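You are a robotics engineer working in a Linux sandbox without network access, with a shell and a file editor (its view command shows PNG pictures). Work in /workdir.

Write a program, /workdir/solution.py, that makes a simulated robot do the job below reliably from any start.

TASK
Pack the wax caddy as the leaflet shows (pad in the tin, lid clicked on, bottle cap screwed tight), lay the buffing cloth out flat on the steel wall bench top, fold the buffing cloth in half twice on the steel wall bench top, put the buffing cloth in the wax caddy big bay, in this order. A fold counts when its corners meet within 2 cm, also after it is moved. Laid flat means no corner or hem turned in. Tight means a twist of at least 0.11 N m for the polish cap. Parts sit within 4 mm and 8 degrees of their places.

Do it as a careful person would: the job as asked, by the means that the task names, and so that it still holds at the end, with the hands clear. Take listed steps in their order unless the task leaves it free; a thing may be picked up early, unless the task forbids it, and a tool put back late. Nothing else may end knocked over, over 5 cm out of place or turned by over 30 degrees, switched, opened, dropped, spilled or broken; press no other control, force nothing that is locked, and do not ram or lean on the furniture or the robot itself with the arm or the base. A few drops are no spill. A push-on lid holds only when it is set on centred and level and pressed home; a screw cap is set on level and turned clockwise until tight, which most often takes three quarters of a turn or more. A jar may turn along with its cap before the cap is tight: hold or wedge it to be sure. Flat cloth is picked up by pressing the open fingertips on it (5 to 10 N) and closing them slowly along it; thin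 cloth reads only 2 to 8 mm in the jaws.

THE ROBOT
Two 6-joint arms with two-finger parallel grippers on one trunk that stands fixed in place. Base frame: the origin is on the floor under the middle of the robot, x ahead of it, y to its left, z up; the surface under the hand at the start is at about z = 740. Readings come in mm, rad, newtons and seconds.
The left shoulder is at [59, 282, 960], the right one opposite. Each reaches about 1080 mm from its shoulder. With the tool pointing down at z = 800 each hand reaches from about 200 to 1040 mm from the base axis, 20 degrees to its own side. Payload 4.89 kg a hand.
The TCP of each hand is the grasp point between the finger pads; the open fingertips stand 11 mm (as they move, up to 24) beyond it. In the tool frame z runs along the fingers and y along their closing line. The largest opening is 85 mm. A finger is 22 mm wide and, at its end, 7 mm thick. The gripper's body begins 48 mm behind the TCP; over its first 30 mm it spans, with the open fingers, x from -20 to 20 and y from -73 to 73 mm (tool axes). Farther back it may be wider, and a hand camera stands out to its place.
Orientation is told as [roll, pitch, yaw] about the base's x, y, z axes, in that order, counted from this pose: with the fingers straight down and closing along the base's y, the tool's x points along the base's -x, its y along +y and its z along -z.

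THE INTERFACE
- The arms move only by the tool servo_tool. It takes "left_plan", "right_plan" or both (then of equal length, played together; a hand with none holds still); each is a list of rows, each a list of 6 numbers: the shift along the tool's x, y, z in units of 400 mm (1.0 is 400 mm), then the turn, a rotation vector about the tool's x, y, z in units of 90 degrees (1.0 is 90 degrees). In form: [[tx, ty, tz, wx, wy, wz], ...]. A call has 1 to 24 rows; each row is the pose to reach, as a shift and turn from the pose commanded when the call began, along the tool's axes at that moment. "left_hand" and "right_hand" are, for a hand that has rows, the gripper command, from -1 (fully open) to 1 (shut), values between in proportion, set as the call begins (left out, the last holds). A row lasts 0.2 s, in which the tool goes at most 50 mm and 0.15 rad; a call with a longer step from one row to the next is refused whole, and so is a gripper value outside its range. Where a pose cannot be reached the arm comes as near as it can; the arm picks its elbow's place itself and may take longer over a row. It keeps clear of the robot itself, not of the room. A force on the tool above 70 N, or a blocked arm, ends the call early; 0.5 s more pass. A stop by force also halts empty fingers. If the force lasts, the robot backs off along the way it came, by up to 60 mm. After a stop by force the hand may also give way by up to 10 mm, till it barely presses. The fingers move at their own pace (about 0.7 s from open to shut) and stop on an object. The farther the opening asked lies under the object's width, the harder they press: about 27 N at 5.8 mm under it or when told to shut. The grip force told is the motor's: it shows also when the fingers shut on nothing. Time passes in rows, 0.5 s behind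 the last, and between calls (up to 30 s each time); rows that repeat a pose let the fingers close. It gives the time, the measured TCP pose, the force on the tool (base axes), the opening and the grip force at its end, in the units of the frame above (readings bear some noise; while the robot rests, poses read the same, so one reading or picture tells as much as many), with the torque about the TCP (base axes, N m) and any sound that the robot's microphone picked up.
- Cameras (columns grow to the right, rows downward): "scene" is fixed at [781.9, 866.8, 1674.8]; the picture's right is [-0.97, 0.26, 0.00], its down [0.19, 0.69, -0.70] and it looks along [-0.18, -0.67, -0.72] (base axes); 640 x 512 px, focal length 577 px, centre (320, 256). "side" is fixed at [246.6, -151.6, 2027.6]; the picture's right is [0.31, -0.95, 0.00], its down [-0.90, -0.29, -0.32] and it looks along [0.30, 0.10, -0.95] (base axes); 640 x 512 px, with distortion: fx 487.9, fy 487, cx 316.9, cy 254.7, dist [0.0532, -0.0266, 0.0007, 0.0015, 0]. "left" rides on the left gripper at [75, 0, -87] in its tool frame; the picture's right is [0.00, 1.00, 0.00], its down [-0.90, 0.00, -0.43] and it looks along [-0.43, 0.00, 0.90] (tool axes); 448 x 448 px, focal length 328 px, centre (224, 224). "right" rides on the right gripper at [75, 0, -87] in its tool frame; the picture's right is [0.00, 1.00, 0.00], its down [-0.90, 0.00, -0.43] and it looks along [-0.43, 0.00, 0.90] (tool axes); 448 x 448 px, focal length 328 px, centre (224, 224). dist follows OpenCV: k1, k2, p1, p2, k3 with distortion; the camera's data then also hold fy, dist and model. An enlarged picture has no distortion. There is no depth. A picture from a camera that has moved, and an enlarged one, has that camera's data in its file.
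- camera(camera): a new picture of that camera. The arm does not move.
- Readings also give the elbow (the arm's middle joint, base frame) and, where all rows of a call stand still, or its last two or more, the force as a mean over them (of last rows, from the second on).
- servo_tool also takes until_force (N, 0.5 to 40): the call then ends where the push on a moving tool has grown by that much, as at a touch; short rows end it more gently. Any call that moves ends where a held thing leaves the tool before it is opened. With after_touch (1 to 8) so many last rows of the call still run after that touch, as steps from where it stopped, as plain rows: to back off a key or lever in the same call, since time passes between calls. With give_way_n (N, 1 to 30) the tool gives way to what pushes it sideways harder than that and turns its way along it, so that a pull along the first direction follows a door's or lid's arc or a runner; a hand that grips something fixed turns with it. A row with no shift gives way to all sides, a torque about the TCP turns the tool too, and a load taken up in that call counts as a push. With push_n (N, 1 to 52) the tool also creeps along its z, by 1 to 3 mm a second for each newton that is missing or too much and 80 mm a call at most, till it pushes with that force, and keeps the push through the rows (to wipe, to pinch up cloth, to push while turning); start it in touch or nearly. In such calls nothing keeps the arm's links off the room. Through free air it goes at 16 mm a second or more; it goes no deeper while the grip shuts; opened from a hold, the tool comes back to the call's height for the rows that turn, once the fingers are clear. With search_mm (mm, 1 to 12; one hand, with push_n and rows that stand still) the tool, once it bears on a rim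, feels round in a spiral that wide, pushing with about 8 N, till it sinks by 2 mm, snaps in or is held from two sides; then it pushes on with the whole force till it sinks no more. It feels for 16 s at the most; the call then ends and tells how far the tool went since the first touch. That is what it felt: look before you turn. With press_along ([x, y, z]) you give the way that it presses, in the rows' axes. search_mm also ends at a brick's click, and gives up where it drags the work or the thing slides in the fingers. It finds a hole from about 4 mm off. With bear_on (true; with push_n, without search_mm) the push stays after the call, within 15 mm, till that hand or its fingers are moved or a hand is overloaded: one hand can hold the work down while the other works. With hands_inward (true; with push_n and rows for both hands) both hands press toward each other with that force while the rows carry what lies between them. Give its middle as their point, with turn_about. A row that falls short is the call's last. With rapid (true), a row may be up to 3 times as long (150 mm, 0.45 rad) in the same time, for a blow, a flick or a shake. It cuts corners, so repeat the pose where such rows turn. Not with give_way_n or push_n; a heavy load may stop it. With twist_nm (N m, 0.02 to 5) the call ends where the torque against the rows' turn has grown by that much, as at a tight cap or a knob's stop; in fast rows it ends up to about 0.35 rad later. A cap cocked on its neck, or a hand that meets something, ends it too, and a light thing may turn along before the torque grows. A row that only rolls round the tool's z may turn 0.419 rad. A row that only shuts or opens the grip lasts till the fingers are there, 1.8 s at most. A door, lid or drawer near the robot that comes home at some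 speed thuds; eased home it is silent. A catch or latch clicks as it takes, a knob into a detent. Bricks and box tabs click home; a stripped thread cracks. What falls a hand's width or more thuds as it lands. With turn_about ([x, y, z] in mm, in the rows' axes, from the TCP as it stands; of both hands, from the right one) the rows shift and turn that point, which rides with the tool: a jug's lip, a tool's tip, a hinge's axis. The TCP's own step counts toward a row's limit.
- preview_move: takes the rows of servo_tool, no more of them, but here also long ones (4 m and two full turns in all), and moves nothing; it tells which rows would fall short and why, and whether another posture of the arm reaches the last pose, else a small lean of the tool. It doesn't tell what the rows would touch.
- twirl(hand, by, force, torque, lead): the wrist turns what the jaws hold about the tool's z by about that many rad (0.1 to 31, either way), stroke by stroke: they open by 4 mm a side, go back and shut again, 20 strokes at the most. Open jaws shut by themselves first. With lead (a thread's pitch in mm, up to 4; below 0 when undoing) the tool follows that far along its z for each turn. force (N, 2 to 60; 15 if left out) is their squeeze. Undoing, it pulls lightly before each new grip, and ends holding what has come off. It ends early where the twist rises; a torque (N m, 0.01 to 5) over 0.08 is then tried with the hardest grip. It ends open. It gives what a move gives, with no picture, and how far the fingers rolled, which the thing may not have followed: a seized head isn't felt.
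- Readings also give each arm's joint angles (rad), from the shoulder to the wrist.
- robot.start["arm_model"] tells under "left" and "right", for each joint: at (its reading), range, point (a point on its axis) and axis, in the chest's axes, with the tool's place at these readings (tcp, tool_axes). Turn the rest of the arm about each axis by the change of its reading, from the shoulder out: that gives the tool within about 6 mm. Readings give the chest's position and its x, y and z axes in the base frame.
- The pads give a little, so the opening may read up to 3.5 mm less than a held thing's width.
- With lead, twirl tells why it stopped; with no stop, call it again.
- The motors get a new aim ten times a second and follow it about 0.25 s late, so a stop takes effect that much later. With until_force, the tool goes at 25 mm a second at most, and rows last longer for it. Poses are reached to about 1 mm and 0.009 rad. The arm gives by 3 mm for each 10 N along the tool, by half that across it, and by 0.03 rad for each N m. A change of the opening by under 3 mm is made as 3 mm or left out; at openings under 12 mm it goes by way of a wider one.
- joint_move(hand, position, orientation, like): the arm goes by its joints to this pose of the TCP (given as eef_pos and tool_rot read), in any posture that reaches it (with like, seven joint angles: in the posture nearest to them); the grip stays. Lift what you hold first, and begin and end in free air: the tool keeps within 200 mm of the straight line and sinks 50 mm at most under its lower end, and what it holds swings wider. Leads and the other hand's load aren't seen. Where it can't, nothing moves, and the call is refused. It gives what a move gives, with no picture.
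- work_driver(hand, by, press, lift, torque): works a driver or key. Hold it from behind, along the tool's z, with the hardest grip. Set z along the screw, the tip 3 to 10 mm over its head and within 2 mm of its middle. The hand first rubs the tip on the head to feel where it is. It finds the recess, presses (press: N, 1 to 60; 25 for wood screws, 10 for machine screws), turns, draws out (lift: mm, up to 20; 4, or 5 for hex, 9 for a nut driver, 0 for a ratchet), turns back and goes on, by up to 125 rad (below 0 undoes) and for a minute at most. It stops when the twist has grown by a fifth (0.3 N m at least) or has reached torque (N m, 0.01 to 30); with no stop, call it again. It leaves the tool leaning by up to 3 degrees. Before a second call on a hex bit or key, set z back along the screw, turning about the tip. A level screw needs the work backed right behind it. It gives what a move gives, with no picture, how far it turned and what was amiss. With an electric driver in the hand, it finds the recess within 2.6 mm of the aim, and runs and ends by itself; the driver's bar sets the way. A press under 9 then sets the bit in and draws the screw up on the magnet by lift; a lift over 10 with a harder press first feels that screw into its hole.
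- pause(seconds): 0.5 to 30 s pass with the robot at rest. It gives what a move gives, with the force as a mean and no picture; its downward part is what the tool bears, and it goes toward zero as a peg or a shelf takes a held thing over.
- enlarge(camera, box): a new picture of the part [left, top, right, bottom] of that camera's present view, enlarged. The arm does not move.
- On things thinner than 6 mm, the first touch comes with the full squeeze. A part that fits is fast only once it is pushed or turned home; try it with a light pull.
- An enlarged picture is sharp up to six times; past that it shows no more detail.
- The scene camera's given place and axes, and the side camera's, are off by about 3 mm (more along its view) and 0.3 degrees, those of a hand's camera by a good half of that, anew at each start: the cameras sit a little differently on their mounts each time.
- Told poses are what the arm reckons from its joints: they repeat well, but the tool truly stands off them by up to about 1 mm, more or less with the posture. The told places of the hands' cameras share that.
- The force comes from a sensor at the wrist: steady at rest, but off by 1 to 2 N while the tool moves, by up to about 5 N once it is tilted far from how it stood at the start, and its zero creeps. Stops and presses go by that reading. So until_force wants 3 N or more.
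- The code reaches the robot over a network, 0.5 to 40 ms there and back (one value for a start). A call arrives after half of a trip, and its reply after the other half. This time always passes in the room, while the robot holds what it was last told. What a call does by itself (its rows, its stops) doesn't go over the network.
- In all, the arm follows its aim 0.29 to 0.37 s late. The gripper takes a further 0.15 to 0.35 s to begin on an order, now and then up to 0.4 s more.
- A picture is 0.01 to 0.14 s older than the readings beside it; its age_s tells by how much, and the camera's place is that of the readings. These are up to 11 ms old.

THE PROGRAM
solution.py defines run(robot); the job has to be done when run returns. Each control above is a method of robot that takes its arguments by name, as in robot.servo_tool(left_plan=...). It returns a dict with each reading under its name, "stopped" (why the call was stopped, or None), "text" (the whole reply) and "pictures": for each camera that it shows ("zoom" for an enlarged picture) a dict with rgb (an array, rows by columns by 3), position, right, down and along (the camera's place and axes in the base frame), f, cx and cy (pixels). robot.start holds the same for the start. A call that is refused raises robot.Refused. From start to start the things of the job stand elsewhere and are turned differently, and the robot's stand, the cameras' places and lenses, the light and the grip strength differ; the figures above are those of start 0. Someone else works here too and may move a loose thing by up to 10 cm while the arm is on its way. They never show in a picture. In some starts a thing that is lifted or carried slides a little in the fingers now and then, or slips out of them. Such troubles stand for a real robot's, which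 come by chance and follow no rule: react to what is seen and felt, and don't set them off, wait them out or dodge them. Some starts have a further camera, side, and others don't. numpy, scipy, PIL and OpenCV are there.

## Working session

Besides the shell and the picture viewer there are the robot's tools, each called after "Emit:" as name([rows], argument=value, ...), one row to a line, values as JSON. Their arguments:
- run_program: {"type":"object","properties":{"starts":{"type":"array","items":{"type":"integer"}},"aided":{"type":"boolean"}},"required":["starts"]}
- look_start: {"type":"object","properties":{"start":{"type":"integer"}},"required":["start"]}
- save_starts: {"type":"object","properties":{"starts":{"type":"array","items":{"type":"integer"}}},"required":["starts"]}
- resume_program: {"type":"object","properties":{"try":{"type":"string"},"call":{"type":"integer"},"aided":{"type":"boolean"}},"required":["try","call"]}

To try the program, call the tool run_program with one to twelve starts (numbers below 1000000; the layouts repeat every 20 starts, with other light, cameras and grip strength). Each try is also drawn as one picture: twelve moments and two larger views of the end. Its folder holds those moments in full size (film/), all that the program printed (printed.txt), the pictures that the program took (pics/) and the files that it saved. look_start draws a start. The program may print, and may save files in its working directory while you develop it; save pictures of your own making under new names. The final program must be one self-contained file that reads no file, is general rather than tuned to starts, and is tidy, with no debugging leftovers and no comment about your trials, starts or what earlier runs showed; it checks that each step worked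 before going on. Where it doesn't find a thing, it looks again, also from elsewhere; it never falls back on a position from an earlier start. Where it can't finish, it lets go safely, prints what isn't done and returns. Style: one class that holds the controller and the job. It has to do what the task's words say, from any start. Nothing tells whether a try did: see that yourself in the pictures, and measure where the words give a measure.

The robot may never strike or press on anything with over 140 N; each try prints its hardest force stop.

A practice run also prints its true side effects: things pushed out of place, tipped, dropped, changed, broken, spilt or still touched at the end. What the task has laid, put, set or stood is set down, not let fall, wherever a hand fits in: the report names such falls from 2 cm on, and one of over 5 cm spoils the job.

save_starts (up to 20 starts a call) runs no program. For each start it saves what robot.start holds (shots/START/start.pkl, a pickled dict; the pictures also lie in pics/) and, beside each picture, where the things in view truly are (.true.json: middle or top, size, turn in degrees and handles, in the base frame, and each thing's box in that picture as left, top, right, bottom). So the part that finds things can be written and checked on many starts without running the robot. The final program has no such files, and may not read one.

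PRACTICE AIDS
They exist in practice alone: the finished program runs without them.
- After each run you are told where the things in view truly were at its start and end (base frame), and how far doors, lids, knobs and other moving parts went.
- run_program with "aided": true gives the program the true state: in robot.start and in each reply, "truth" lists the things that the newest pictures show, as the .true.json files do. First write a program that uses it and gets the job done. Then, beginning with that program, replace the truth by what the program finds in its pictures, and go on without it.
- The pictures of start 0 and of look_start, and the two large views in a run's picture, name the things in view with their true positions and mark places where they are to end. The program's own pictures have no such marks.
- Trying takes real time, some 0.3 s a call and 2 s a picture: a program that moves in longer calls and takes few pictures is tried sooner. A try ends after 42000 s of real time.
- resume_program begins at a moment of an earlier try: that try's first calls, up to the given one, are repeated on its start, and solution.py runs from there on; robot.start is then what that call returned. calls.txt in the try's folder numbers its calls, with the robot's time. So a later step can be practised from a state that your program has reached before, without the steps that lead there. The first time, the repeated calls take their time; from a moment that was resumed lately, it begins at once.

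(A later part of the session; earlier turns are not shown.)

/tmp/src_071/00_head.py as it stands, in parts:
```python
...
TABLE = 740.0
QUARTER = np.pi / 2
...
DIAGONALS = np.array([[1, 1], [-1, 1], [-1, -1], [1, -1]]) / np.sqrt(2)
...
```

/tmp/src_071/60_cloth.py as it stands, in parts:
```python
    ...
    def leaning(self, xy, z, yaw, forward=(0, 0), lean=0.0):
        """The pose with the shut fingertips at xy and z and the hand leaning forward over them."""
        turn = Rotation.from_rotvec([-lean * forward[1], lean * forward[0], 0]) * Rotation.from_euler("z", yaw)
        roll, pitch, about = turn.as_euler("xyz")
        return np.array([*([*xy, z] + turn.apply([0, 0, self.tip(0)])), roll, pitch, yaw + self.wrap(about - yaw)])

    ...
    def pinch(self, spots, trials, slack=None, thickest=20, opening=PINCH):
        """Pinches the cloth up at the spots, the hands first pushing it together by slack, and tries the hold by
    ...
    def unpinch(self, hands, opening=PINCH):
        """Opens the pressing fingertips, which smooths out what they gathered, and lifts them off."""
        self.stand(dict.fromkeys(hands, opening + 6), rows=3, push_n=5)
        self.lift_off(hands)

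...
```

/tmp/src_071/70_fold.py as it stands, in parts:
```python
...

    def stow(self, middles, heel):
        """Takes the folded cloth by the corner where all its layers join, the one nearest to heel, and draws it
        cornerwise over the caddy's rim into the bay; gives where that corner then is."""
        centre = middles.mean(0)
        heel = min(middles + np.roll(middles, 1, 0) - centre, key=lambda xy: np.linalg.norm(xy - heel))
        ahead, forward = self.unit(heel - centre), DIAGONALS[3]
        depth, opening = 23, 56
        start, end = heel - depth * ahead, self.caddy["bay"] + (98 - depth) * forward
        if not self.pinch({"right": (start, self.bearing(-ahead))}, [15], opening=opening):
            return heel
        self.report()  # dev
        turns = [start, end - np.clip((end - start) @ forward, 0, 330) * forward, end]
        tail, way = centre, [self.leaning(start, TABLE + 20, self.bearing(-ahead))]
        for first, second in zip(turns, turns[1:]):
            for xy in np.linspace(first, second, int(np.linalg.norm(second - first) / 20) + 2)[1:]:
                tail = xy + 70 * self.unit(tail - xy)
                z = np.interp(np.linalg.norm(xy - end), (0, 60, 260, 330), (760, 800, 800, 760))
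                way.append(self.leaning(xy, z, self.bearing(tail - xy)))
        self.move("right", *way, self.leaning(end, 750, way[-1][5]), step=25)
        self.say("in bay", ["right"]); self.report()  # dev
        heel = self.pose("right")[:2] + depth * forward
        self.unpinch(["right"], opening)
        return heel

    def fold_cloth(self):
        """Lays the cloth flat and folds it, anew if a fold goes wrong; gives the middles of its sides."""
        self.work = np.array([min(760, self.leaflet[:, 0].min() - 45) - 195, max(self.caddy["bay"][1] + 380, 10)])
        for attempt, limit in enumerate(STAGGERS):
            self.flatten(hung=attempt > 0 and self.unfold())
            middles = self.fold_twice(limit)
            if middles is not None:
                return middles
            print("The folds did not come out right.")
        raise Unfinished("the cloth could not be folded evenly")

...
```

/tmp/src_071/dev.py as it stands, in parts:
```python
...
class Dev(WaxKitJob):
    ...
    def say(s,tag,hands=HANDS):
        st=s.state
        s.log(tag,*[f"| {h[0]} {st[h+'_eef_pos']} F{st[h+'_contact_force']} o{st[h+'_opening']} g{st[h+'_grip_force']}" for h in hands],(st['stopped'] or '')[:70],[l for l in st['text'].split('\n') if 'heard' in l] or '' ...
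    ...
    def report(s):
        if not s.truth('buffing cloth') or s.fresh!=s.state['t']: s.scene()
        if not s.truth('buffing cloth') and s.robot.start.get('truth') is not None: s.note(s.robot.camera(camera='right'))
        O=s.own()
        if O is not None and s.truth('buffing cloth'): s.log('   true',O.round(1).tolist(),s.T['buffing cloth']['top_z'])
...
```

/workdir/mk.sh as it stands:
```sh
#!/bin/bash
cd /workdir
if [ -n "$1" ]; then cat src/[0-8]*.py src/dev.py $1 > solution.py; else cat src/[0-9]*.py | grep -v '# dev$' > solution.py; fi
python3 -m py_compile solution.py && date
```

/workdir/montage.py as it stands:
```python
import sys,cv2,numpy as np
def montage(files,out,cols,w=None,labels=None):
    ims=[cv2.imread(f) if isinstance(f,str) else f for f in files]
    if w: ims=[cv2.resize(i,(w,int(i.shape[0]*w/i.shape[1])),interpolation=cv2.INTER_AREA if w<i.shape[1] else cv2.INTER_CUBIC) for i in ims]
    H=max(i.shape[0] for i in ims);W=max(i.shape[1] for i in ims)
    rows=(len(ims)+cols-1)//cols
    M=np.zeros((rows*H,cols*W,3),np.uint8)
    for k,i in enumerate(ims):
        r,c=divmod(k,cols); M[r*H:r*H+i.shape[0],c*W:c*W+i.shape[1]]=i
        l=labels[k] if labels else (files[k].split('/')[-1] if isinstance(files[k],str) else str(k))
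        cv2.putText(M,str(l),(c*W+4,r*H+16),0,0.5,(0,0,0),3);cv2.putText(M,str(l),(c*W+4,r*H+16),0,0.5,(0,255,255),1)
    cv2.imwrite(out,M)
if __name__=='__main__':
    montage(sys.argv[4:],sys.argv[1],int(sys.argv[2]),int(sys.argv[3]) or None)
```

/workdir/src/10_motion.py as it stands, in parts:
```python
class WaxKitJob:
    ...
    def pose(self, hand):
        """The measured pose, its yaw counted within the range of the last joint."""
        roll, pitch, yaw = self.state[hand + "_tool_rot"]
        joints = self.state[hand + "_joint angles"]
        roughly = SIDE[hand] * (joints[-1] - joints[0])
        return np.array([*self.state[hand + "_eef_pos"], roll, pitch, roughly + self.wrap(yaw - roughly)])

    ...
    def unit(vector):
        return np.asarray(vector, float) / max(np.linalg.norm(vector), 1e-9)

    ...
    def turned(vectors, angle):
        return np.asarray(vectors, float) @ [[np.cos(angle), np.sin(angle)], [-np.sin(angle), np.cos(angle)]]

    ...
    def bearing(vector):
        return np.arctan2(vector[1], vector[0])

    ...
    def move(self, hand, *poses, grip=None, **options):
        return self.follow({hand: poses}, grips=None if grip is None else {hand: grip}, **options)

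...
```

```bash
cd /workdir && cat src/50_outline.py src/60_cloth.py
```

```text
    # ----------------------------------------------------------- seeing the cloth

    def trace(self, views, middle, half):
        """The cloth's outline, anticlockwise in steps of 1 mm, and its height, from the shift between views."""
        points = self.grid(middle - half, middle + half, 1.0)
        tints = np.array([self.tint(cv2.GaussianBlur(self.sample(pic, points, TABLE + 1), (0, 0), 0.8), "purple")
                          for pic in views])
        merged = self.mean_seen(tints)
        cells = self.outline(merged > 0.5).astype(float)
        if len(cells) < 200:
            raise Unfinished("the cloth was lost from view")
        if cv2.contourArea(cells.astype(np.float32), True) < 0:
            cells = cells[::-1]
        cells = ndimage.gaussian_filter1d(cells, 1.2, axis=0, mode="wrap")
        run = np.cumsum(np.linalg.norm(cells - np.roll(cells, 1, 0), axis=1))
        cells = np.stack([np.interp(np.arange(run[-1]), run, column, period=run[-1]) for column in cells.T], -1)
        outward = self.turned(np.roll(cells, -3, 0) - np.roll(cells, 3, 0), -QUARTER)
        outward /= np.linalg.norm(outward, axis=1, keepdims=True) + 1e-6
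        cells += 0.5 * outward
        shifts, slants = [], []
        for pic, tint in zip(views, tints):
            mask = np.zeros(merged.shape, np.uint8)
            cv2.fillPoly(mask, [self.outline(np.where(np.isnan(tint), merged, tint) > 0.5)[:, ::-1].copy()], 1)
            depth = cv2.distanceTransform(mask, cv2.DIST_L2, 5) - cv2.distanceTransform(1 - mask, cv2.DIST_L2, 5)
            shifts.append(ndimage.map_coordinates(cv2.GaussianBlur(depth, (0, 0), 1), cells.T, order=1))
            lens = pic["position"]
            slants.append(((points[0, 0] + cells - lens[:2]) * outward).sum(1) / (lens[2] - TABLE))
        slants = np.array(slants) - np.mean(slants, 0)
        heights = (np.array(shifts) * slants).sum(0) / ((slants ** 2).sum(0) + 1e-6)
        return points[0, 0] + cells, heights - np.clip(np.percentile(heights, 15), -3, 2)

    def corners(self, heights):
        """The points of the outline; doubt is small where it is square, sharp and low, as a free corner is."""
        border, count = self.cloth, len(self.cloth)
        ahead, behind = np.roll(border, -14, 0) - border, border - np.roll(border, 14, 0)
        bend = self.wrap(self.bearing(ahead.T) - self.bearing(behind.T))
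        found = []
        for index in np.nonzero((bend == ndimage.maximum_filter1d(bend, 41, mode="wrap")) & (bend > 0.5))[0]:
            legs = [border[(index + side * np.arange(5, 26)) % count] for side in (1, -1)]
            ways = [self.unit(leg[11:].mean(0) - leg[:10].mean(0)) for leg in legs]
            crooked = max(np.std(leg @ self.turned(way, QUARTER)) for leg, way in zip(legs, ways))
            angle = self.wrap(self.bearing(ways[1]) - self.bearing(ways[0]) - QUARTER)
            inward = self.turned(ways[0], (angle + QUARTER) / 2)
            doubt = abs(angle) / 0.35 + crooked / 1.5 + self.bulk(heights, index)
            found.append(Corner(border[index] - 1.5 * inward, ways, inward, index, doubt))
        return found

    @staticmethod
    def bulk(heights, index):
        """A measure of how high the outline stands round one of its points."""
        near, far = (np.clip(heights.take(index + np.arange(-span, span + 1), mode="wrap"), 0, 20).mean()
                     for span in (12, 40))
        return near / 3 + far / 8

    def share(self):
        """How much of the cloth's area its outline holds."""
        return cv2.contourArea(self.cloth.astype(np.float32)) / CLOTH ** 2

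    def skew(self):
        """By how much the sides of the outline are turned from the base's axes."""
        return self.wrap(np.radians(cv2.minAreaRect(self.cloth.astype(np.float32))[2]), QUARTER)

    def squared(self):
        """The outline turned square to the base, and the indices of its four outermost points."""
        square = self.turned(self.cloth, -self.skew())
        return square, (square @ DIAGONALS.T).argmax(0)

    def stagger(self):
        """How far apart the corners of the folded layers lie, from the step that they make in the outline."""
        square, _ = self.squared()
        steps = [square[(square @ (way * [[4, 1], [1, 4]]).T).argmax(0)] for way in DIAGONALS]
        return max(np.linalg.norm(first - second) for first, second in steps)

    def tips(self, heights):
        """The outline's four tips; a corner that is turned in makes a blunt one."""
        square, _ = self.squared()
        for way in DIAGONALS:
            depth = (square @ way).max() - square @ way
            local, place = ((part * np.sign(way)).max(0) * np.sign(way) for part in (square[depth < 90], square))
            short = max(local @ way, place @ way - 8) - (square @ way).max()
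            yield Tip(self.turned(place, self.skew()), np.ptp(square[depth < 10] @ self.turned(way, QUARTER)) > 34,
                      short + 1.5 * heights[depth < 5].mean())

    def lies_flat(self, tips):
        """Tells whether the outline is the whole square, with four sharp corners and no dent in a hem."""
        square, indices = self.squared()
        ends = square[indices].astype(np.float32)
        dent = max(cv2.pointPolygonTest(ends, tuple(xy), True) for xy in square[::4])
        side = np.linalg.norm(ends - np.roll(ends, 1, 0), axis=1).min()
        if self.share() > 0.8: self.log("flat? side %.0f dent %.0f" % (side, dent), ["%.0f%s" % (t.flaw, "B" * int(t.blunt)) for t in tips])  # dev
        return not any(tip.blunt for tip in tips) and self.share() > 0.965 and side > CLOTH - 17 and dent < 9

    def look_from(self, hand, pose):
        """Clears the other hand away and takes this one, opened, to a viewing pose."""
        self.park(OTHER[hand])
        self.fly({hand: self.detour(hand, pose, 900)}, {hand: 85})

    def spot_cloth(self, hand, around, half):
        """Looks down on where the cloth should be, or searches the bench; gives the picture and its middle."""
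        for _ in range(4):
            self.look_from(hand, self.vantage(hand, around, 520))
            pic = self.picture(hand, [*around, TABLE], half)
            found = self.find_heap([pic])
            if not found:
                self.survey([])
            middle = (self.cloth.min(0) + self.cloth.max(0)) / 2
            if found and np.abs(self.cloth - around).max() < half - 15:
                return pic, middle
            around, half = middle, 310
        raise Unfinished("the cloth could not be seen as a whole")

    def view_cloth(self, around):
        """Traces the cloth from above and from four sides; gives the heights along its outline."""
        pic, middle = self.spot_cloth("left", around, 310)
        views = [pic]
        for offset in ((-190, 0), (0, -190), (190, 0), (0, 190)):
            self.fly({"left": [self.vantage("left", middle, 410, offset)]})
            views.append(self.picture("left", [*middle, TABLE], 250))
        self.cloth, heights = self.trace(views, middle, 270)
        return heights

    def gauge(self, hand, around, half):
        """Measures the flat or folded cloth: the middles of its left, near, right and far side, and its size.

        The two views are half a turn apart, so that the camera's own error cancels."""
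        middles, sizes = [], []
        for yaw in (QUARTER, -QUARTER):
            self.look_from(hand, self.eye(around, 200 + 1.5 * half, yaw=yaw))
            self.note(self.robot.pause(seconds=0.5))
            pic = self.picture(hand, [*around, TABLE], half)
            if not self.find_heap([pic]):
                return None, np.zeros(2)
            self.cloth = self.trace([pic], around, half)[0]
            square, tips = self.squared()
            halves = (square[tips] + square[np.roll(tips, -1)]) / 2
            middles.append(self.cloth[np.linalg.norm(square - halves[:, None], axis=2).argmin(1)])
            sizes.append(np.ptp(square, axis=0))
        self.gauged(middles, sizes)  # dev
        return np.mean(middles, 0), np.mean(sizes, 0)

    def outermost(self, pic, around, way):
        """The corner of the lying cloth that is near around and points this way, or None."""
        points = self.grid(around - 35, around + 35, 0.7)
        purple = cv2.blur(np.nan_to_num(self.tint(self.sample(pic, points, TABLE + 2), "purple")), (3, 3)) > 0.5
        if purple.mean() < 0.02:
            return None
        corner = points[purple][(points[purple] @ way).argmax()]
        return corner if np.abs(corner - around).max() < 32 else None

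    # --------------------------------------------------------- handling the cloth

    def leaning(self, xy, z, yaw, forward=(0, 0), lean=0.0):
        """The pose with the shut fingertips at xy and z and the hand leaning forward over them."""
        turn = Rotation.from_rotvec([-lean * forward[1], lean * forward[0], 0]) * Rotation.from_euler("z", yaw)
        roll, pitch, about = turn.as_euler("xyz")
        return np.array([*([*xy, z] + turn.apply([0, 0, self.tip(0)])), roll, pitch, yaw + self.wrap(about - yaw)])

    def spatula(self, xy, z, yaw, forward, opening):
        """The leaning pose in which the lower of the open fingertips is at xy and z."""
        pose = self.leaning(xy, z, yaw, forward, SLANT)
        _, closing, fingers = self.axes(pose).T
        pose[:3] += np.sign(closing[2]) * closing * opening / 2 + (self.tip(0) - self.tip(opening)) * fingers
        return pose

    def abreast(self, way, width, **options):
        """Moves both hands, so far apart, through steps of (middle, z, turn of their line, yaws to it, lean)."""
        return self.follow(
            {hand: [self.leaning(middle + self.turned([0, SIDE[hand] * width / 2], turn), z, turn + yaws[index], *lean)
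                    for middle, z, turn, yaws, *lean in way] for index, hand in enumerate(HANDS)}, **options)

    @staticmethod
    def elbow_room(turn, twists):
        """How near the hands may come to each other when their line is turned so far from the y axis, and they are
        twisted so far from square to it, which may swing their cameras between them."""
        cameras = np.sin(np.clip(np.multiply(twists, (1, -1)), 0, QUARTER)).sum()
        return 132 + max(70 * np.sin(turn) ** 2, 38 * cameras)

    def awkward(self, hand, xy, yaw):
        """By how much (mm) a hand on the bench there would overreach or crowd what stands near."""
        gap = np.maximum(*self.gaps(self.leaning(xy, TABLE, yaw), 40, self.obstacles("cloth"))).min()
        return (3 * max(0, self.stretch(hand, xy) - REACH - 40) + max(0, 230 - xy[0]) + 3 * max(0, 5 - gap)
                + 200 * max(0, abs(yaw - self.heading(hand, xy)) - 2.8))

    def touch(self, spots, opening, push):
        """Presses the open fingertips on the cloth at {hand: (xy, yaw)}; False if a hand does not get there."""
        grips = dict.fromkeys(spots, opening)
        hover = {hand: self.at(xy, 830, yaw) for hand, (xy, yaw) in spots.items()}
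        self.fly({hand: self.detour(hand, pose, 900) for hand, pose in hover.items()}, grips)
        if not self.arrived(hover, 8):
            self.say("blocked")  # dev
            if len(spots) == 2:
                self.follow({hand: [self.pose(hand) + [0, 50 * SIDE[hand], 0, 0, 0, 0]] for hand in HANDS}, step=15)
            return False
        self.follow({hand: [self.at(xy, TABLE + 4 + self.tip(opening), yaw)] for hand, (xy, yaw) in spots.items()},
                    step=25)
        self.stand(grips, rows=3, push_n=push)
        return True

    def lift_off(self, hands):
        self.follow({hand: [self.raised(hand, 830)] for hand in hands}, step=25)

    def holds_cloth(self, *hands):
        return all(1.3 < self.opening(hand) < 20 for hand in hands)

    def pinch(self, spots, trials, slack=None, thickest=20, opening=PINCH):
        """Pinches the cloth up at the spots, the hands first pushing it together by slack, and tries the hold by
        lifting it to these heights; False, with the hands clear, if one of them has nothing or too much."""
        self.log("spots", {h: (xy.round(), round(float(np.degrees(y)))) for h, (xy, y) in spots.items()})  # dev
        if not self.touch(spots, opening, 7):
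            return False
        if slack is not None:
            self.follow({hand: [self.pose(hand) - [*(SIDE[hand] * slack / 2), 0, 0, 0, 0]] for hand in HANDS},
                        step=6, push_n=7)
        self.stand(dict.fromkeys(spots, 0), rows=2, push_n=7)
        self.say("shut", spots)  # dev
        pressing = {hand: self.pose(hand) for hand in spots}
        for height in trials:
            self.follow({hand: [pose + [0, 0, height, 0, 0, 0]] for hand, pose in pressing.items()}, step=20, hold=2)
            self.say("trial", spots)  # dev
            if not self.holds_cloth(*spots) or max(map(self.opening, spots)) > thickest:
                self.follow({hand: [pose + [0, 0, 3, 0, 0, 0]] for hand, pose in pressing.items()}, step=20)
                self.unpinch(spots, opening)
                return False
        return True

    def unpinch(self, hands, opening=PINCH):
        """Opens the pressing fingertips, which smooths out what they gathered, and lifts them off."""
        self.stand(dict.fromkeys(hands, opening + 6), rows=3, push_n=5)
        self.lift_off(hands)

    # ---------------------------------------------------------------- laying flat

    def trail(self, hand, body):
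        """Hangs the cloth from one hand and lays it down by drawing it over the bench; body: where it lay."""
        start = self.pose(hand)

        def plan(forward):
            yaw = start[5] + self.wrap(self.bearing(-forward) - self.bearing(body))
            ends = self.work - 260 * forward, self.work + 230 * forward
            return 20 * abs(yaw - start[5]) + sum(self.awkward(hand, xy, yaw) for xy in ends), yaw, forward, *ends
        _, yaw, forward, first, last = min(map(plan, DIAGONALS), key=lambda option: option[0])
        self.move(hand, self.raised(hand, 860), *self.detour(hand, self.at(first, 1174, yaw), 1174), step=40, hold=3)
        self.move(hand, *(self.leaning(first + run * forward, TABLE + z, yaw)
                          for run, z in ((140, 375), (268, 300), (365, 195), (420, 120))), step=148, rapid=True)
        self.move(hand, self.leaning(last, TABLE + 35, yaw), self.leaning(last - 20 * forward, TABLE + 3, yaw), step=20)
        self.say("trailed %s" % forward, [hand])  # dev
        self.unpinch([hand])

    def hoist(self, corner, inset, thickest):
        """Shakes the cloth out by one corner; False if that is not caught."""
        holds = [(corner.xy + self.turned([inset, 12 * sense], self.bearing(leg)), self.bearing(leg) + half)
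                 for sense, leg in zip((1, -1), corner.legs) for half in (QUARTER, -QUARTER)]
        hand, xy, yaw = min(((hand, xy, self.wrap(yaw)) for hand in HANDS for xy, yaw in holds),
                            key=lambda hold: self.stretch(*hold[:2]) + 10 * self.awkward(*hold) + 10 * abs(hold[2]))
        self.park(OTHER[hand])
        if not self.pinch({hand: (xy, yaw)}, (25, 60), thickest=thickest):
            return False
        self.trail(hand, corner.inward)
        return True

    def holds_along(self, corners, heights, sense, inset):
        """The holds from which the other hand is reached anticlockwise (sense 1) or clockwise (-1)."""
        holds = []
        for corner in corners:
            onward = corner.legs[sense < 0]
            xy = corner.xy + self.turned([inset, 12 * sense], self.bearing(onward))
            holds.append(Hold(xy, onward, corner.doubt, True))
        for index in range(0, len(self.cloth), 12):
            behind, ahead = self.cloth.take([index - 20 * sense, index + 20 * sense], 0, mode="wrap")
            onward = self.unit(ahead - behind)
            doubt = 3 + self.bulk(heights, index) + (40 - np.linalg.norm(ahead - behind)) / 2
            holds.append(Hold((ahead + behind) / 2 + self.turned(12 * onward, sense * QUARTER), onward, doubt, False))
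        return [hold._replace(doubt=hold.doubt + self.overhang(hold) / 3) for hold in holds]

    def overhang(self, hold):
        """By how much (mm) the two open fingertips miss standing well inside the outline."""
        border = self.cloth.astype(np.float32)
        return sum(max(0, 4 - cv2.pointPolygonTest(border, tuple(hold.xy + finger * hold.onward), True))
                   for finger in (-21, 21))

    @staticmethod
    def repeats(xy, tried):
        """What speaks against a spot near those that were tried in vain."""
        return 1.5 * sum(np.linalg.norm(xy - other) < 30 for other in tried)

    def pairing(self, left, right, tried):
        """How poor two holds are as the ends of one hem, and the hands' spots there."""
        across = left.xy - right.xy
        turn, width = self.wrap(self.bearing(across) - QUARTER), np.linalg.norm(across)
        whole = left.at_corner and right.at_corner
        sure = max(left.doubt, right.doubt) < 2.5
        twists = self.wrap(np.array([self.bearing(left.onward) + QUARTER, self.bearing(right.onward) - QUARTER]) - turn)
        cost = (3 * max(0, abs(turn) - 1.3) + max(0, self.elbow_room(turn, twists) + 22 - width) / 4
                + 3.5 * (width > CLOTH - 45) + (0 if whole else abs(width - 225) / 70))
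        spots = {}
        for hand, hold, twist in zip(HANDS, (left, right), twists):
            spots[hand] = hold.xy, turn + twist
            cost += hold.doubt + (0.8 if sure else 2.2) * abs(twist) + self.repeats(hold.xy, tried)
        return cost, spots

    def best_hem(self, corners, heights, inset, tried):
        """The cost and the spots of the best hold for two hands, and the side (x) on which the cloth lies of them."""
        holds = {sense: self.holds_along(corners, heights, sense, inset) for sense in (1, -1)}
        pairs = [(*self.pairing(left, right, tried), side) for side in (1, -1)
                 for left in holds[side] for right in holds[-side] if left.at_corner or right.at_corner]
        pairs = [(cost + sum(self.awkward(hand, *spot) for hand, spot in spots.items()) / 8, spots, side)
                 for cost, spots, side in sorted(pairs, key=lambda pair: pair[0])[:200]]
        return min(pairs, key=lambda pair: pair[0] + 1.2 * (pair[2] > 0))

    def take_hem(self, spots, thickest):
        """Pinches the cloth at both spots, lifts it and draws it taut; gives the width, or None if it is lost."""
        across = spots["left"][0] - spots["right"][0]
        turn = self.wrap(self.bearing(across) - QUARTER)
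        twists = np.array([yaw for _, yaw in spots.values()]) - turn
        room = self.elbow_room(turn, twists)
        slack = min(PINCH, np.linalg.norm(across) - room)
        if not self.pinch(spots, (25, 70), slack * self.unit(across) if slack > 5 else None, thickest):
            return None
        left, right = (self.pose(hand)[:2] for hand in HANDS)
        middle = (left + right) / 2
        way = [(middle + (self.work - middle) * done, z, turn * (1 - done), twists * (1 - done))
               for done, z in ((0, 1036), (0.33, 1066), (0.67, 1066), (1, 1066))]
        self.abreast(way, max(room, 0.95 * np.linalg.norm(left - right)), step=40)
        self.say("lifted")  # dev
        if self.holds_cloth(*HANDS) and self.pose("left")[2] > 1050:
            self.abreast(way[-1:], 380, step=5, until_force=3)
            width = np.linalg.norm((self.pose("left") - self.pose("right"))[:2]) - 8
            self.say("taut %.0f" % (width + 8))  # dev
            if self.holds_cloth(*HANDS):
                return width
        hand = "left" if self.holds_cloth("left") else "right"
        self.stand({OTHER[hand]: 40})
        self.park(OTHER[hand])
        self.trail(hand, self.work - self.pose(hand)[:2])
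        return None

    def spread(self, width, side, style):
        """Lays the hanging cloth down so that it trails behind the held hem on this side (x).

        A brisk pull makes the lower hem land trailing, a swing before it makes it land flatter, and drawn up over
        the bench's edge it is unrolled from below."""
        def way(*steps):
            return [(self.work + (side * x, 0), TABLE + z, 0, (0, 0)) for x, z in steps]
        if style == "edge":
            edge = self.work[0] - self.caddy["bay"][0] + EDGE
            steps = (-70, 300), (50, 295), (50, 160), (-30, 175), (-130, 220), (-200, 200), (-330, 45)
            self.abreast(way(*((edge + x, z) for x, z in steps)), width, step=30)
        else:
            tall = 0.78 if width > 260 else 1
            steps = {"pull": ((195, 312), (53, 280), (-67, 195), (-132, 115), (-162, 70)),
                     "swing": ((-135, 335), (10, 335), (155, 335), (12, 305), (-98, 208), (-160, 90))}[style]
            first, *rest = way(*((x, z * tall) for x, z in steps))
            self.abreast([first], width, step=35, hold=3)
            self.abreast(rest, width, step=149, rapid=True)
        self.say("drawn")  # dev
        self.abreast(way((-200, 26)), width, step=20)
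        self.abreast(way((-192, 1)), width - 16, step=10)
        self.stand(dict.fromkeys(HANDS, 40), rows=3, push_n=5)
        self.follow({hand: [self.pose(hand) + [0, SIDE[hand] * 28, 0, 0, 0, 0]] for hand in HANDS}, step=6, push_n=5)
        self.lift_off(HANDS)

    def haul(self, side, far=80):
        """Draws the cloth along by its two corners on this side (x), which pulls out its wrinkles."""
        ways = {hand: np.array([side, SIDE[hand]]) for hand in HANDS}
        spots = {hand: (self.cloth[(self.cloth @ way).argmax()] - 20 * way, 0.0) for hand, way in ways.items()}
        room = min(far, min(185 - side * (xy[0] - self.work[0]) for xy, _ in spots.values()))
        apart = np.clip((CLOTH - 36 - np.linalg.norm(spots["left"][0] - spots["right"][0])) / 2, 3, 15)
        if room > 20 and self.touch(spots, 10, 5):
            self.follow({hand: [self.pose(hand) + [side * room, apart * SIDE[hand], 0, 0, 0, 0]] for hand in HANDS},
                        step=12, push_n=5)
            self.lift_off(HANDS)

    def hem_ways(self, corner):
        """The ways along the side hem toward this corner, and from that hem inward."""
        end, side = np.sign(self.turned(corner - self.cloth.mean(0), -self.skew()))
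        return self.turned([[end, 0], [0, -side]], self.skew())

    def sound_hem(self, corner):
        """A point of the side hem that leads to this corner where that hem is not turned in and leaves a hand room
        beside the caddy, or None."""
        along, inward = self.hem_ways(corner)
        for back in (140, 262):
            xy = self.cloth[np.linalg.norm(self.cloth - corner + back * along, axis=1).argmin()]
            if (xy - corner) @ inward < 10 and min(xy[1], corner[1]) > self.caddy["bay"][1] + 205:
                return xy
        return None

    def uncurl(self, corner, hem):
        """Opens a creased corner: one hand lifts the hem beside it, and the other slips a finger under that hem and
        draws its nearly shut jaws along it and over the corner. False if the cloth had to be moved, or was missed."""
        near, far = sorted((corner[0], hem[0]))
        shift = max(0, 335 - near) - max(0, far + 45 - self.leaflet[:, 0].min())
        if abs(shift) > 8:
            self.haul(np.sign(shift), abs(shift) + 15)
            return False
        along, inward = self.hem_ways(corner)
        end, side, turn = np.sign(along[0]), -np.sign(inward[1]), self.skew()
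        hand, holder = HANDS if side > 0 else HANDS[::-1]
        yaw, length = turn + side * QUARTER, (corner - hem) @ along
        self.park(hand)
        if not self.pinch({holder: (hem + 13 * inward, yaw)}, [20]):
            return False
        pressing, held = self.pose(holder) - [0, 0, 17, 0, 0, 0], hem + 12 * inward - 12 * along
        self.move(holder, self.leaning(held, TABLE + 55, yaw, inward, 0.75), step=15)
        self.fly({hand: self.detour(hand, self.at(hem + 30 * along - 150 * inward, 900, turn), 900)}, {hand: 70})
        for run, depth, z, roll, opening, lift in (
                (6, -40, 50, 0.6, 70, 55), (6, -12, 12, 0.6, 70, 55), (6, 24, 12, 0.6, 70, 55),
                (36, 24, 9, 0.2, 44, 50), (52, 25, 8, 0, 12, 32), (66, 26, 8, 0, 5, 20), (88, 26, 8, 0, 5, 14),
                (length - 46, 26, 8, 0, 5, 14), (length - 46, 26, 8, 0, 0, 14), (length + 5, 26, 8, 0, 6, 14)):
            xy = hem + run * along + depth * inward
            poses = {hand: self.spatula(xy, TABLE + z, turn + roll * end * side, -inward, opening),
                     holder: self.leaning(held, TABLE + lift, yaw, inward, 0.75 * min(1, lift / 40))}
            self.follow({name: [pose] for name, pose in poses.items()}, step=20 if depth < 0 else 8,
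                        grips={hand: opening})
            if not self.arrived(poses, 9):
                break
            self.short(poses); self.say("strip %d" % run)  # dev
            if self.PEEK and run > 30 and opening in (44, 5, 6): self.peek("s%d" % run, hand)  # dev
        self.move(hand, self.at(self.pose(hand)[:2] + (0, 110 * side), 900, turn), grip=12, step=30)
        self.park(hand)
        self.move(holder, pressing, step=10)
        self.unpinch([holder])
        return True

    def shake_out(self, heights, tried):
        """Lifts the cloth by its best holds and lays it down anew. Gives the side (x) on which it trails if a whole
        hem was held, 0 after any other hold, and None, with the spots added to tried, if nothing was caught."""
        corners = self.corners(heights)
        if not corners:
            return None
        inset, thickest = (30, 35, 26)[len(tried) // 2 % 3], 20 if tried else TWO_PLIES[1]
        cost, spots, side = self.best_hem(corners, heights, inset, tried)
        corner = min(corners, key=lambda corner: corner.doubt + self.repeats(corner.xy, tried))
        self.log("pair %.1f" % cost, side)  # dev
        if self.share() > 0.6:
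            self.vain = 0
        if cost + 2.5 * self.vain > 13 or (cost > 5 and corner.doubt < 1.5 and not self.hung):
            self.log("HOIST", corner.xy, round(corner.doubt, 1))  # dev
            tried += [corner.xy] * 2
            if not self.hoist(corner, inset, thickest):
                return None
            print("The cloth was shaken out by one corner.")
            self.vain, self.hung = 0, self.hung or corner.doubt < 1.5
            return 0
        self.log("SPREAD")  # dev
        tried += [xy for xy, _ in spots.values()]
        width = self.take_hem(spots, thickest)
        if width is None:
            return None
        whole = 180 < width < 235
        style = ("pull", "swing", "edge" if side < 0 else "swing")[self.lays % 3] if whole else "pull"
        self.log("FLING " + style)  # dev
        self.spread(width, side, style)
        print(f"The cloth was laid down from two holds {width:.0f} mm apart.")
        self.lays += whole
        self.vain += 1
        return side * whole

    def flatten(self, hung):
        """Works the cloth till it is seen to lie flat: shakes it out, hauls it smooth and opens creased corners."""
        around, tried, hauls, uncurls = self.cloth.mean(0), [], [], 4
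        self.vain, self.hung = 0 if hung else 6, hung
        for _ in range(ROUNDS):
            heights = self.view_cloth(around)
            around, tips = self.cloth.mean(0), list(self.tips(heights))
            self.viewed(self.corners(heights))  # dev
            flat, worst = self.lies_flat(tips), max(tips, key=lambda tip: tip.flaw)
            hem = self.sound_hem(worst.xy) if self.share() > 0.82 and worst.flaw > 14 and uncurls else None
            print(f"The cloth lies {self.share():.0%} open.")
            if flat and (worst.flaw < 22 or hem is None):
                return
            if self.share() > 0.72 and (len(hauls) == 2 or hauls and not flat and worst.flaw < 25):
                self.log("HAUL")  # dev
                self.haul(hauls.pop())
            elif hem is not None:
                self.log("UNCURL", worst.xy, hem)  # dev
                hauls = [np.sign(worst.xy[0] - around[0])] if self.uncurl(worst.xy, hem) else []
                uncurls -= 1
            else:
                side, hauls = self.shake_out(heights, tried), []
                if side is not None:
                    around, tried, uncurls = self.work, [], 4
                if side:
                    hauls = [-side, side]
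        raise Unfinished("the cloth could not be laid flat")
```

```bash
cd /workdir && python3 montage.py m1.png 3 520 runs/089_start176/p001_run_.png runs/090_start197/p001_run_.png runs/091_start198/p001_run_.png
```

```text
(no output)
```

View /workdir/m1.png

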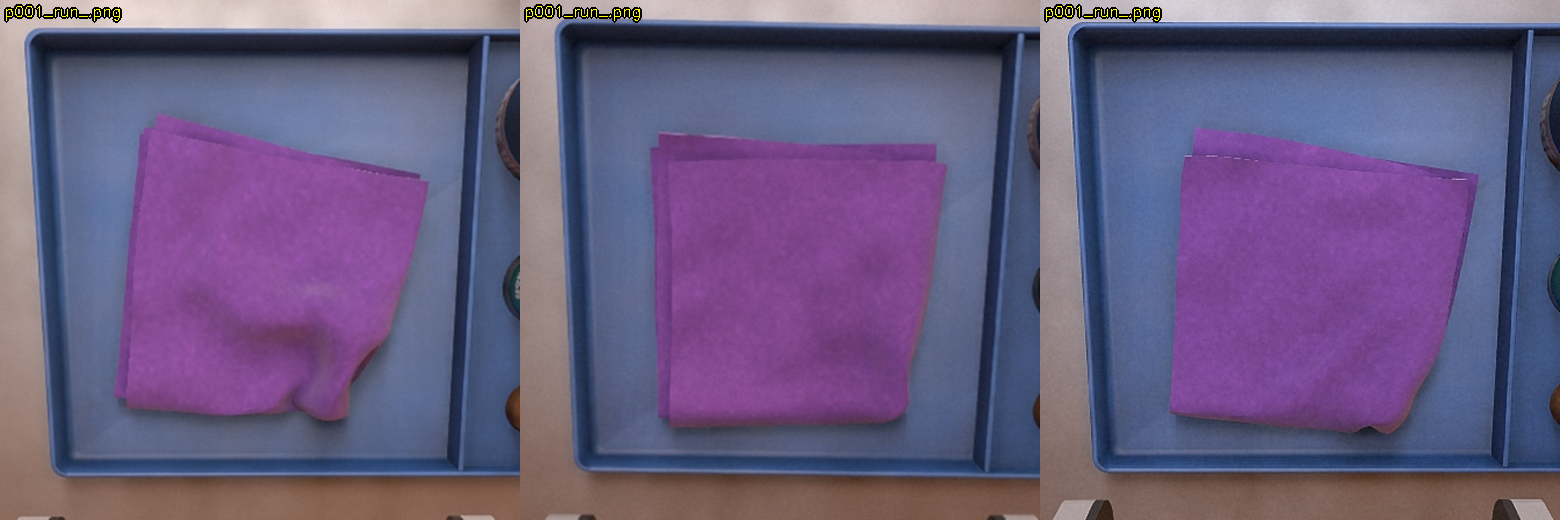

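```bash
cd /workdir && python3 - <<'EOF'
p='src/70_fold.py'
s=open(p).read()
a=s.index('    def stow(self, middles, heel):'); b=s.index('    def fold_cloth(self):')
new='''    def stow(self, middles, heel):
        """Takes the folded cloth by the corner where all its layers join, the one nearest to heel, and draws it
        cornerwise over the caddy's rim into the bay; gives where that corner then is.

        The jaws close along the second crease, so that what they gather does not draw the top layer back."""
        centre = middles.mean(0)
        heel = min(middles + np.roll(middles, 1, 0) - centre, key=lambda xy: np.linalg.norm(xy - heel))
        trailing, forward = self.bearing(centre - heel), self.turned(DIAGONALS[3], 0.14)
        opening, twist = 58, -QUARTER / 2
        start, end = heel + self.turned([27, 5], trailing), self.caddy["bay"] + (46, -54)
        if not self.pinch({"right": (start, trailing + twist)}, [15], opening=opening):
            return heel
        self.report()  # dev
        turns = [start, end - np.clip((end - start) @ forward, 0, 330) * forward, end]
        tail, way = centre, [self.leaning(start, TABLE + 20, trailing + twist)]
        for first, second in zip(turns, turns[1:]):
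            for xy in np.linspace(first, second, int(np.linalg.norm(second - first) / 20) + 2)[1:]:
                tail = xy + 70 * self.unit(tail - xy)
                z = TABLE + np.interp(np.linalg.norm(xy - end), (260, 330), (60, 20))
                way.append(self.leaning(xy, z, self.bearing(tail - xy) + twist))
        self.move("right", *way, self.leaning(end, TABLE + 10, way[-1][5]), step=25)
        self.say("in bay", ["right"]); self.report()  # dev
        heel = self.pose("right")[:2] + 27 * forward
        self.unpinch(["right"], opening)
        return heel

'''
open(p,'w').write(s[:a]+new+s[b:])
EOF
./mk.sh; python3 mock2.py | grep -v joint7 | tail -8; cat /tmp/fo4.py; cat /tmp/r071.py; cat src/20_camera.py | head -120
```

```text
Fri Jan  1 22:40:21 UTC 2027
The cloth was laid down from two holds 209 mm apart.
The cloth lies 57% open.
The cloth was laid down from two holds 211 mm apart.
The cloth lies 92% open.
The cloth lies 98% open.
The folded cloth measures 152 by 152 mm, staggered by 0 mm.
The job is done.
mock ok 302 calls 498 s
import sys; sys.path.insert(0,'/tmp')
from fo import *
tiles=[]
runs=[(sys.argv[1],x) for x in sys.argv[2:]]
for r,st in runs:
    Z=sorted(glob.glob(f'runs/{r}_start{st}/pics/*zoom.png'),key=lambda f:int(f.split('/')[-1].split('_')[0]))[-10:]
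    row=[]
    for f,z,way in ((Z[5],744,0),(Z[6],744,0),(Z[8],748,1),(Z[9],748,1)):
        p=load(f); s.find_heap([p]); c=s.trace([p],aim(p),140)[0]; s.cloth=c; sk=s.skew()
        sq,t=s.squared(); mx=s.turned(sq,-way*QUARTER); near=mx[np.linalg.norm(mx-mx[(mx@DIAGONALS[0]).argmax()],axis=1)<40].max(0)
        pts=s.turned(s.grid(near-45,near+15,0.3),sk+way*QUARTER)
        im=np.nan_to_num(s.sample(p,pts,z)); m=s.tint(im,'purple')>.9; med=np.median(im[m],0); im=np.clip((im-med)*2.2+(150,70,170),0,255).astype(np.uint8).transpose(1,0,2)[::-1,:,::-1].copy()
        for k in range(-40,20,10):
            c=int((45+k)/.3); cv2.line(im,(c,0),(c,6),(0,0,255),1); c=int((15-k)/.3); cv2.line(im,(0,c),(6,c),(0,0,255),1)
        cv2.putText(im,str(st),(10,25),0,.6,(0,0,255),2); row.append(im[:200,:200])
    tiles.append(np.vstack(row))
cv2.imwrite('m1.png',np.hstack(tiles))
import numpy as np
C={188:[[528,-196,747],[528,-192,745],[530,-203,753],[538,-189,750]],
189:[[575,-349,747],[576,-351,745],[572,-355,750],[576,-348,749]],
190:[[513,-305,746],[520,-316,754],[522,-305,749],[513,-305,748]],
191:[[567,-405,747],[566,-405,745],[568,-411,750],[570,-403,749]],
192:[[603,-357,746],[603,-360,745],[601,-362,751],[602,-359,747]],
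193:[[614,-313,746],[617,-316,745],[612,-324,750],[614,-311,748]],
194:[[493,-328,747],[494,-326,745],[499,-337,750],[501,-322,748]],
195:[[627,-342,747],[629,-344,745],[625,-351,750],[628,-341,748]],
196:[[517,-256,747],[517,-257,745],[520,-260,752],[521,-252,749]],
197:[[522,-307,746],[523,-324,753],[525,-308,758],[522,-311,750]],
198:[[516,-254,748],[513,-256,748],[514,-249,745],[511,-277,759]],
199:[[537,-294,751],[539,-295,745],[538,-297,752],[543,-290,752]]}
for k,c in C.items():
    c=np.array(c,float); print(k,'3D %.1f'%np.linalg.norm(c-c[:,None],axis=2).max(),'2D %.1f'%np.linalg.norm((c-c[:,None])[...,:2],axis=2).max(),np.ptp(c,axis=0))

    # ------------------------------------------------------------------- cameras

    def picture(self, hand, around=None, half=None):
        """A hand camera's whole view, the open fingers blanked; or half (mm) each side of a point, enlarged."""
        if around is None:
            pic = self.note(self.robot.camera(camera=hand))["pictures"][hand]
            image = pic["rgb"].astype(np.float32)
            image[262:, :125] = image[262:, 325:] = image[425:] = np.nan
            return {**pic, "image": image}
        pose = self.pose(hand)
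        axes = self.axes(pose)
        lens = {"position": pose[:3] + axes @ LENS, "right": axes[:, 1], "down": axes @ [-0.902, 0, -0.431],
                "along": axes @ [-0.431, 0, 0.902], "f": 328, "cx": 224, "cy": 224}
        size = np.clip(half * 328 / ((np.asarray(around) - lens["position"]) @ lens["along"]), 38, 223)
        middle = np.clip(self.project(lens, around), size, 448 - size)
        box = [int(round(edge)) for edge in (*(middle - size), *(middle + size))]
        pic = self.note(self.robot.enlarge(camera=hand, box=box))["pictures"]["zoom"]
        return {**pic, "image": pic["rgb"].astype(np.float32)}

    def eye(self, xy, height, offset=(0, 0), yaw=0.0):
        """The pose in which the camera, so high over the bench and so far aside, sees xy clear of the fingers."""
        pose = np.array([0, 0, 0, -np.arctan2(offset[1], height), 0.235 + np.arctan2(offset[0], height), yaw])
        pose[:3] = [*(xy + self.turned(offset, yaw)), TABLE + height] - self.axes(pose) @ LENS
        return pose

    def vantage(self, hand, xy, height, offset=(0, 0)):
        """Like eye, but from as much nearer to the arm's base as its reach needs."""
        while self.span(hand, self.eye(xy, height, offset)) > 790 and np.linalg.norm(offset) < 400:
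            offset = offset + 10 * self.unit(ARM_BASE[hand] - xy - offset)
        return self.eye(xy, height, offset)

    def overhead(self, xy, z, yaw):
        """The upright pose in which the camera stands over a point of the level z."""
        return self.at(xy + self.turned([LENS[0] - 10, 0], yaw), z + 190 + LENS[2], yaw)

    @staticmethod
    def project(pic, points):
        """Pixel coordinates (column, row) of points of the base frame."""
        ray = np.asarray(points, float) - pic["position"]
        depth = np.maximum(ray @ pic["along"], 1e-3)
        return np.stack([pic["cx"] + pic["f"] * (ray @ pic["right"]) / depth,
                         pic["cy"] + pic["f"] * (ray @ pic["down"]) / depth], -1) - 0.5

    @staticmethod
    def grid(low, high, pitch):
        return np.moveaxis(np.mgrid[low[0]:high[0]:pitch, low[1]:high[1]:pitch], 0, -1)

    def sample(self, pic, points, z):
        """The colours at these points of the level z; NaN where the picture does not show them."""
        pixels = self.project(pic, np.concatenate([points, np.full((*points.shape[:-1], 1), z)], -1))
        return cv2.remap(pic["image"], pixels.astype(np.float32), None, cv2.INTER_LINEAR, borderValue=[np.nan] * 3)

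    @staticmethod
    def tint(colours, name):
        """How clearly colours are of this kind: 0.5 is the border, 0 and 1 are sure."""
        red, green, blue = np.moveaxis(colours, -1, 0)
        top = np.maximum(np.maximum(red, green), blue) + 10
        excess = {
            "yellow": lambda: np.minimum(np.minimum(red, green) - blue - 0.18 * top, green - 0.7 * red) / top,
            "orange": lambda: np.minimum(red - blue - 0.45 * top, 0.75 * red - green) / top,
            "green": lambda: (green - np.maximum(red, blue)) / top - 0.08,
            "blue": lambda: np.minimum(blue - red - 0.2 * top, green - red) / top,
            "purple": lambda: (np.minimum(red, blue) - green) * 3 / (red + green + blue + 30) - 0.17,
            "bluish": lambda: (blue - red) / top + 0.02,
            "dark": lambda: np.minimum((150 - top) / 400, np.minimum(red - green, red - blue) / top + 0.15),
            "white": lambda: np.minimum((top - 125) / 400, np.minimum(red, blue) / top - 0.54),
        }[name]()
        return np.clip(0.5 + 5 * excess, 0, 1)

    @staticmethod
    def mean_seen(layers, fewest=1):
        """The mean over the views that show a point; 0 where too few of them do."""
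        seen = np.isfinite(layers).sum(0)
        return np.nansum(layers, 0) / np.maximum(seen, 1) * (seen >= fewest)

    @staticmethod
    def outline(mask):
        """The border of the largest patch of a mask, as array indices."""
        borders = cv2.findContours(mask.astype(np.uint8), cv2.RETR_EXTERNAL, cv2.CHAIN_APPROX_NONE)[0]
        return max(borders, key=cv2.contourArea)[:, 0, ::-1] if borders else np.zeros((0, 2), int)
```

```bash
cd /workdir && cat /tmp/fo.py; cat /tmp/r070.py 2>/dev/null | head -20; cat /tmp/r059.py | head -16; python3 /tmp/fo4.py 071 188 190 193 194 197 198 199 195; nproc
```

```text
import sys,glob,json,re,cv2,numpy as np
sys.path.insert(0,'/workdir')
from solution import *
np.set_printoptions(precision=1,suppress=True,linewidth=220)
s=WaxKitJob.__new__(WaxKitJob)
def load(f):
    d=json.load(open(f[:-4]+'.json')); p={k:np.array(d[k]) for k in('position','right','down','along','f','cx','cy')}; p['image']=cv2.imread(f)[:,:,::-1].astype(np.float32); p['d']=d; return p
def aim(p):
    h,w=p['image'].shape[:2]; r=p['along']+p['right']*(w/2-p['cx'])/p['f']+p['down']*(h/2-p['cy'])/p['f']; return (p['position']+r*(740-p['position'][2])/r[2])[:2]
def tips(p):
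    # tool frame from the camera's axes
    A=np.stack([p['right'],p['down'],p['along']],1); T=np.array([[0,1,0],[-.902,0,-.431],[-.431,0,.902]]).T; R=A@T.T
    return p['position']-R@LENS+24.0*R[:,2]
if __name__=='__main__':
  for st in (153,154,155,156,159,160,161,162,163,158):
    Z=sorted(glob.glob(f'runs/058_start{st}/pics/*zoom.png'))[-10:]; out=[]
    p=load(Z[0]); m=aim(p); far0,near0,hinge=(s.outermost(p,m+np.sign(w)*(148,74),w) for w in DIAGONALS[[0,1,3]])
    print(st,'strip far',far0,'near',near0,'hinge',hinge)
    for f in Z[1:5]:
        p=load(f); a=aim(p); print('    seen',s.outermost(p,a,DIAGONALS[0]),'tips',tips(p),'cam',p['position'])
import numpy as np
C={176:[[550,-230,747],[551,-230,745],[548,-246,750],[553,-229,749]],
177:[[518,-306,751],[519,-317,754],[515,-308,745],[514,-309,746]],
178:[[527,-253,750],[525,-254,752],[522,-261,752],[526,-252,745]],
179:[[537,-288,750],[538,-290,745],[533,-297,750],[541,-287,751]],
180:[[625,-304,748],[624,-306,745],[625,-310,750],[629,-301,748]],
181:[[566,-314,747],[567,-319,745],[567,-317,750],[569,-311,748]],
182:[[625,-242,746],[627,-243,745],[620,-257,750],[626,-240,750]],
183:[[561,-309,746],[561,-312,745],[554,-316,750],[557,-309,748]],
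184:[[525,-245,745],[527,-259,754],[529,-245,749],[525,-247,748]],
185:[[615,-302,747],[616,-305,745],[619,-310,750],[621,-302,749]],
186:[[528,-301,750],[528,-303,745],[523,-306,750],[527,-300,752]]}
for k,c in C.items():
    c=np.array(c,float); print(k,'3D %.1f'%np.linalg.norm(c-c[:,None],axis=2).max(),'2D %.1f'%np.linalg.norm((c-c[:,None])[...,:2],axis=2).max(),np.ptp(c,axis=0))
import numpy as np
C={164:[[529,-244,745],[529,-257,754],[530,-243,748],[530,-244,747]],
165:[[612,-320,745],[613,-317,755],[612,-305,746],[615,-320,747]],
166:[[506,-312,747],[506,-316,745],[506,-322,750],[507,-313,748]],
167:[[674,-348,747],[680,-357,754],[684,-344,752],[675,-348,749]],
168:[[513,-210,747],[513,-209,745],[509,-223,752],[513,-208,749]],
169:[[551,-381,747],[551,-381,745],[554,-371,749],[555,-361,747]],
170:[[507,-303,745],[509,-309,753],[510,-299,749],[508,-301,747]],
171:[[586,-393,747],[586,-393,745],[585,-399,750],[589,-393,748]],
172:[[620,-360,750],[622,-357,751],[619,-367,754],[619,-356,745]],
173:[[627,-292,745],[629,-285,753],[631,-277,748],[628,-293,747]],
174:[[536,-297,747],[537,-293,745],[533,-308,749],[540,-292,749]],
175:[[616,-355,745],[624,-366,757],[623,-353,749],[619,-355,748]]}
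for k,c in C.items():
    c=np.array(c,float); print(k,'3D %.1f'%np.linalg.norm(c-c[:,None],axis=2).max(),'2D %.1f'%np.linalg.norm((c-c[:,None])[...,:2],axis=2).max(),np.ptp(c,axis=0))
2
```

View /workdir/m1.png

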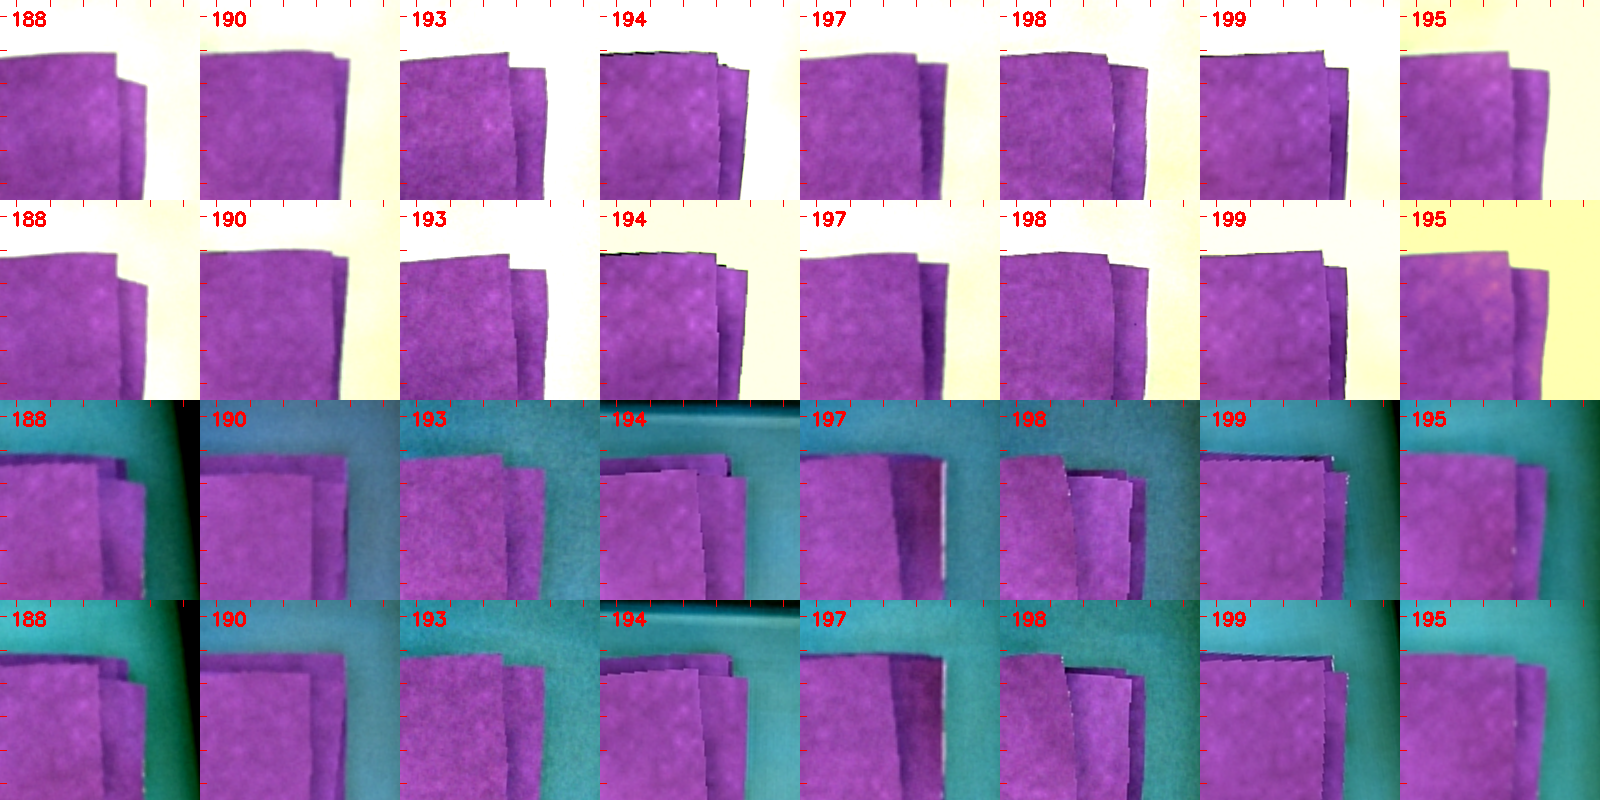

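```bash
cd /workdir && ./mk.sh && awk 'length>120' solution.py | wc -l && cp solution.py /tmp/solution_092.py && rm -rf /tmp/src_092 && cp -r src /tmp/src_092; df -h /workdir | tail -1; du -sh runs
```

```text
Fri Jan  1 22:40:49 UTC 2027
0
/dev/vda        252G  5.6G   76G   7% /
4.0G	runs
```

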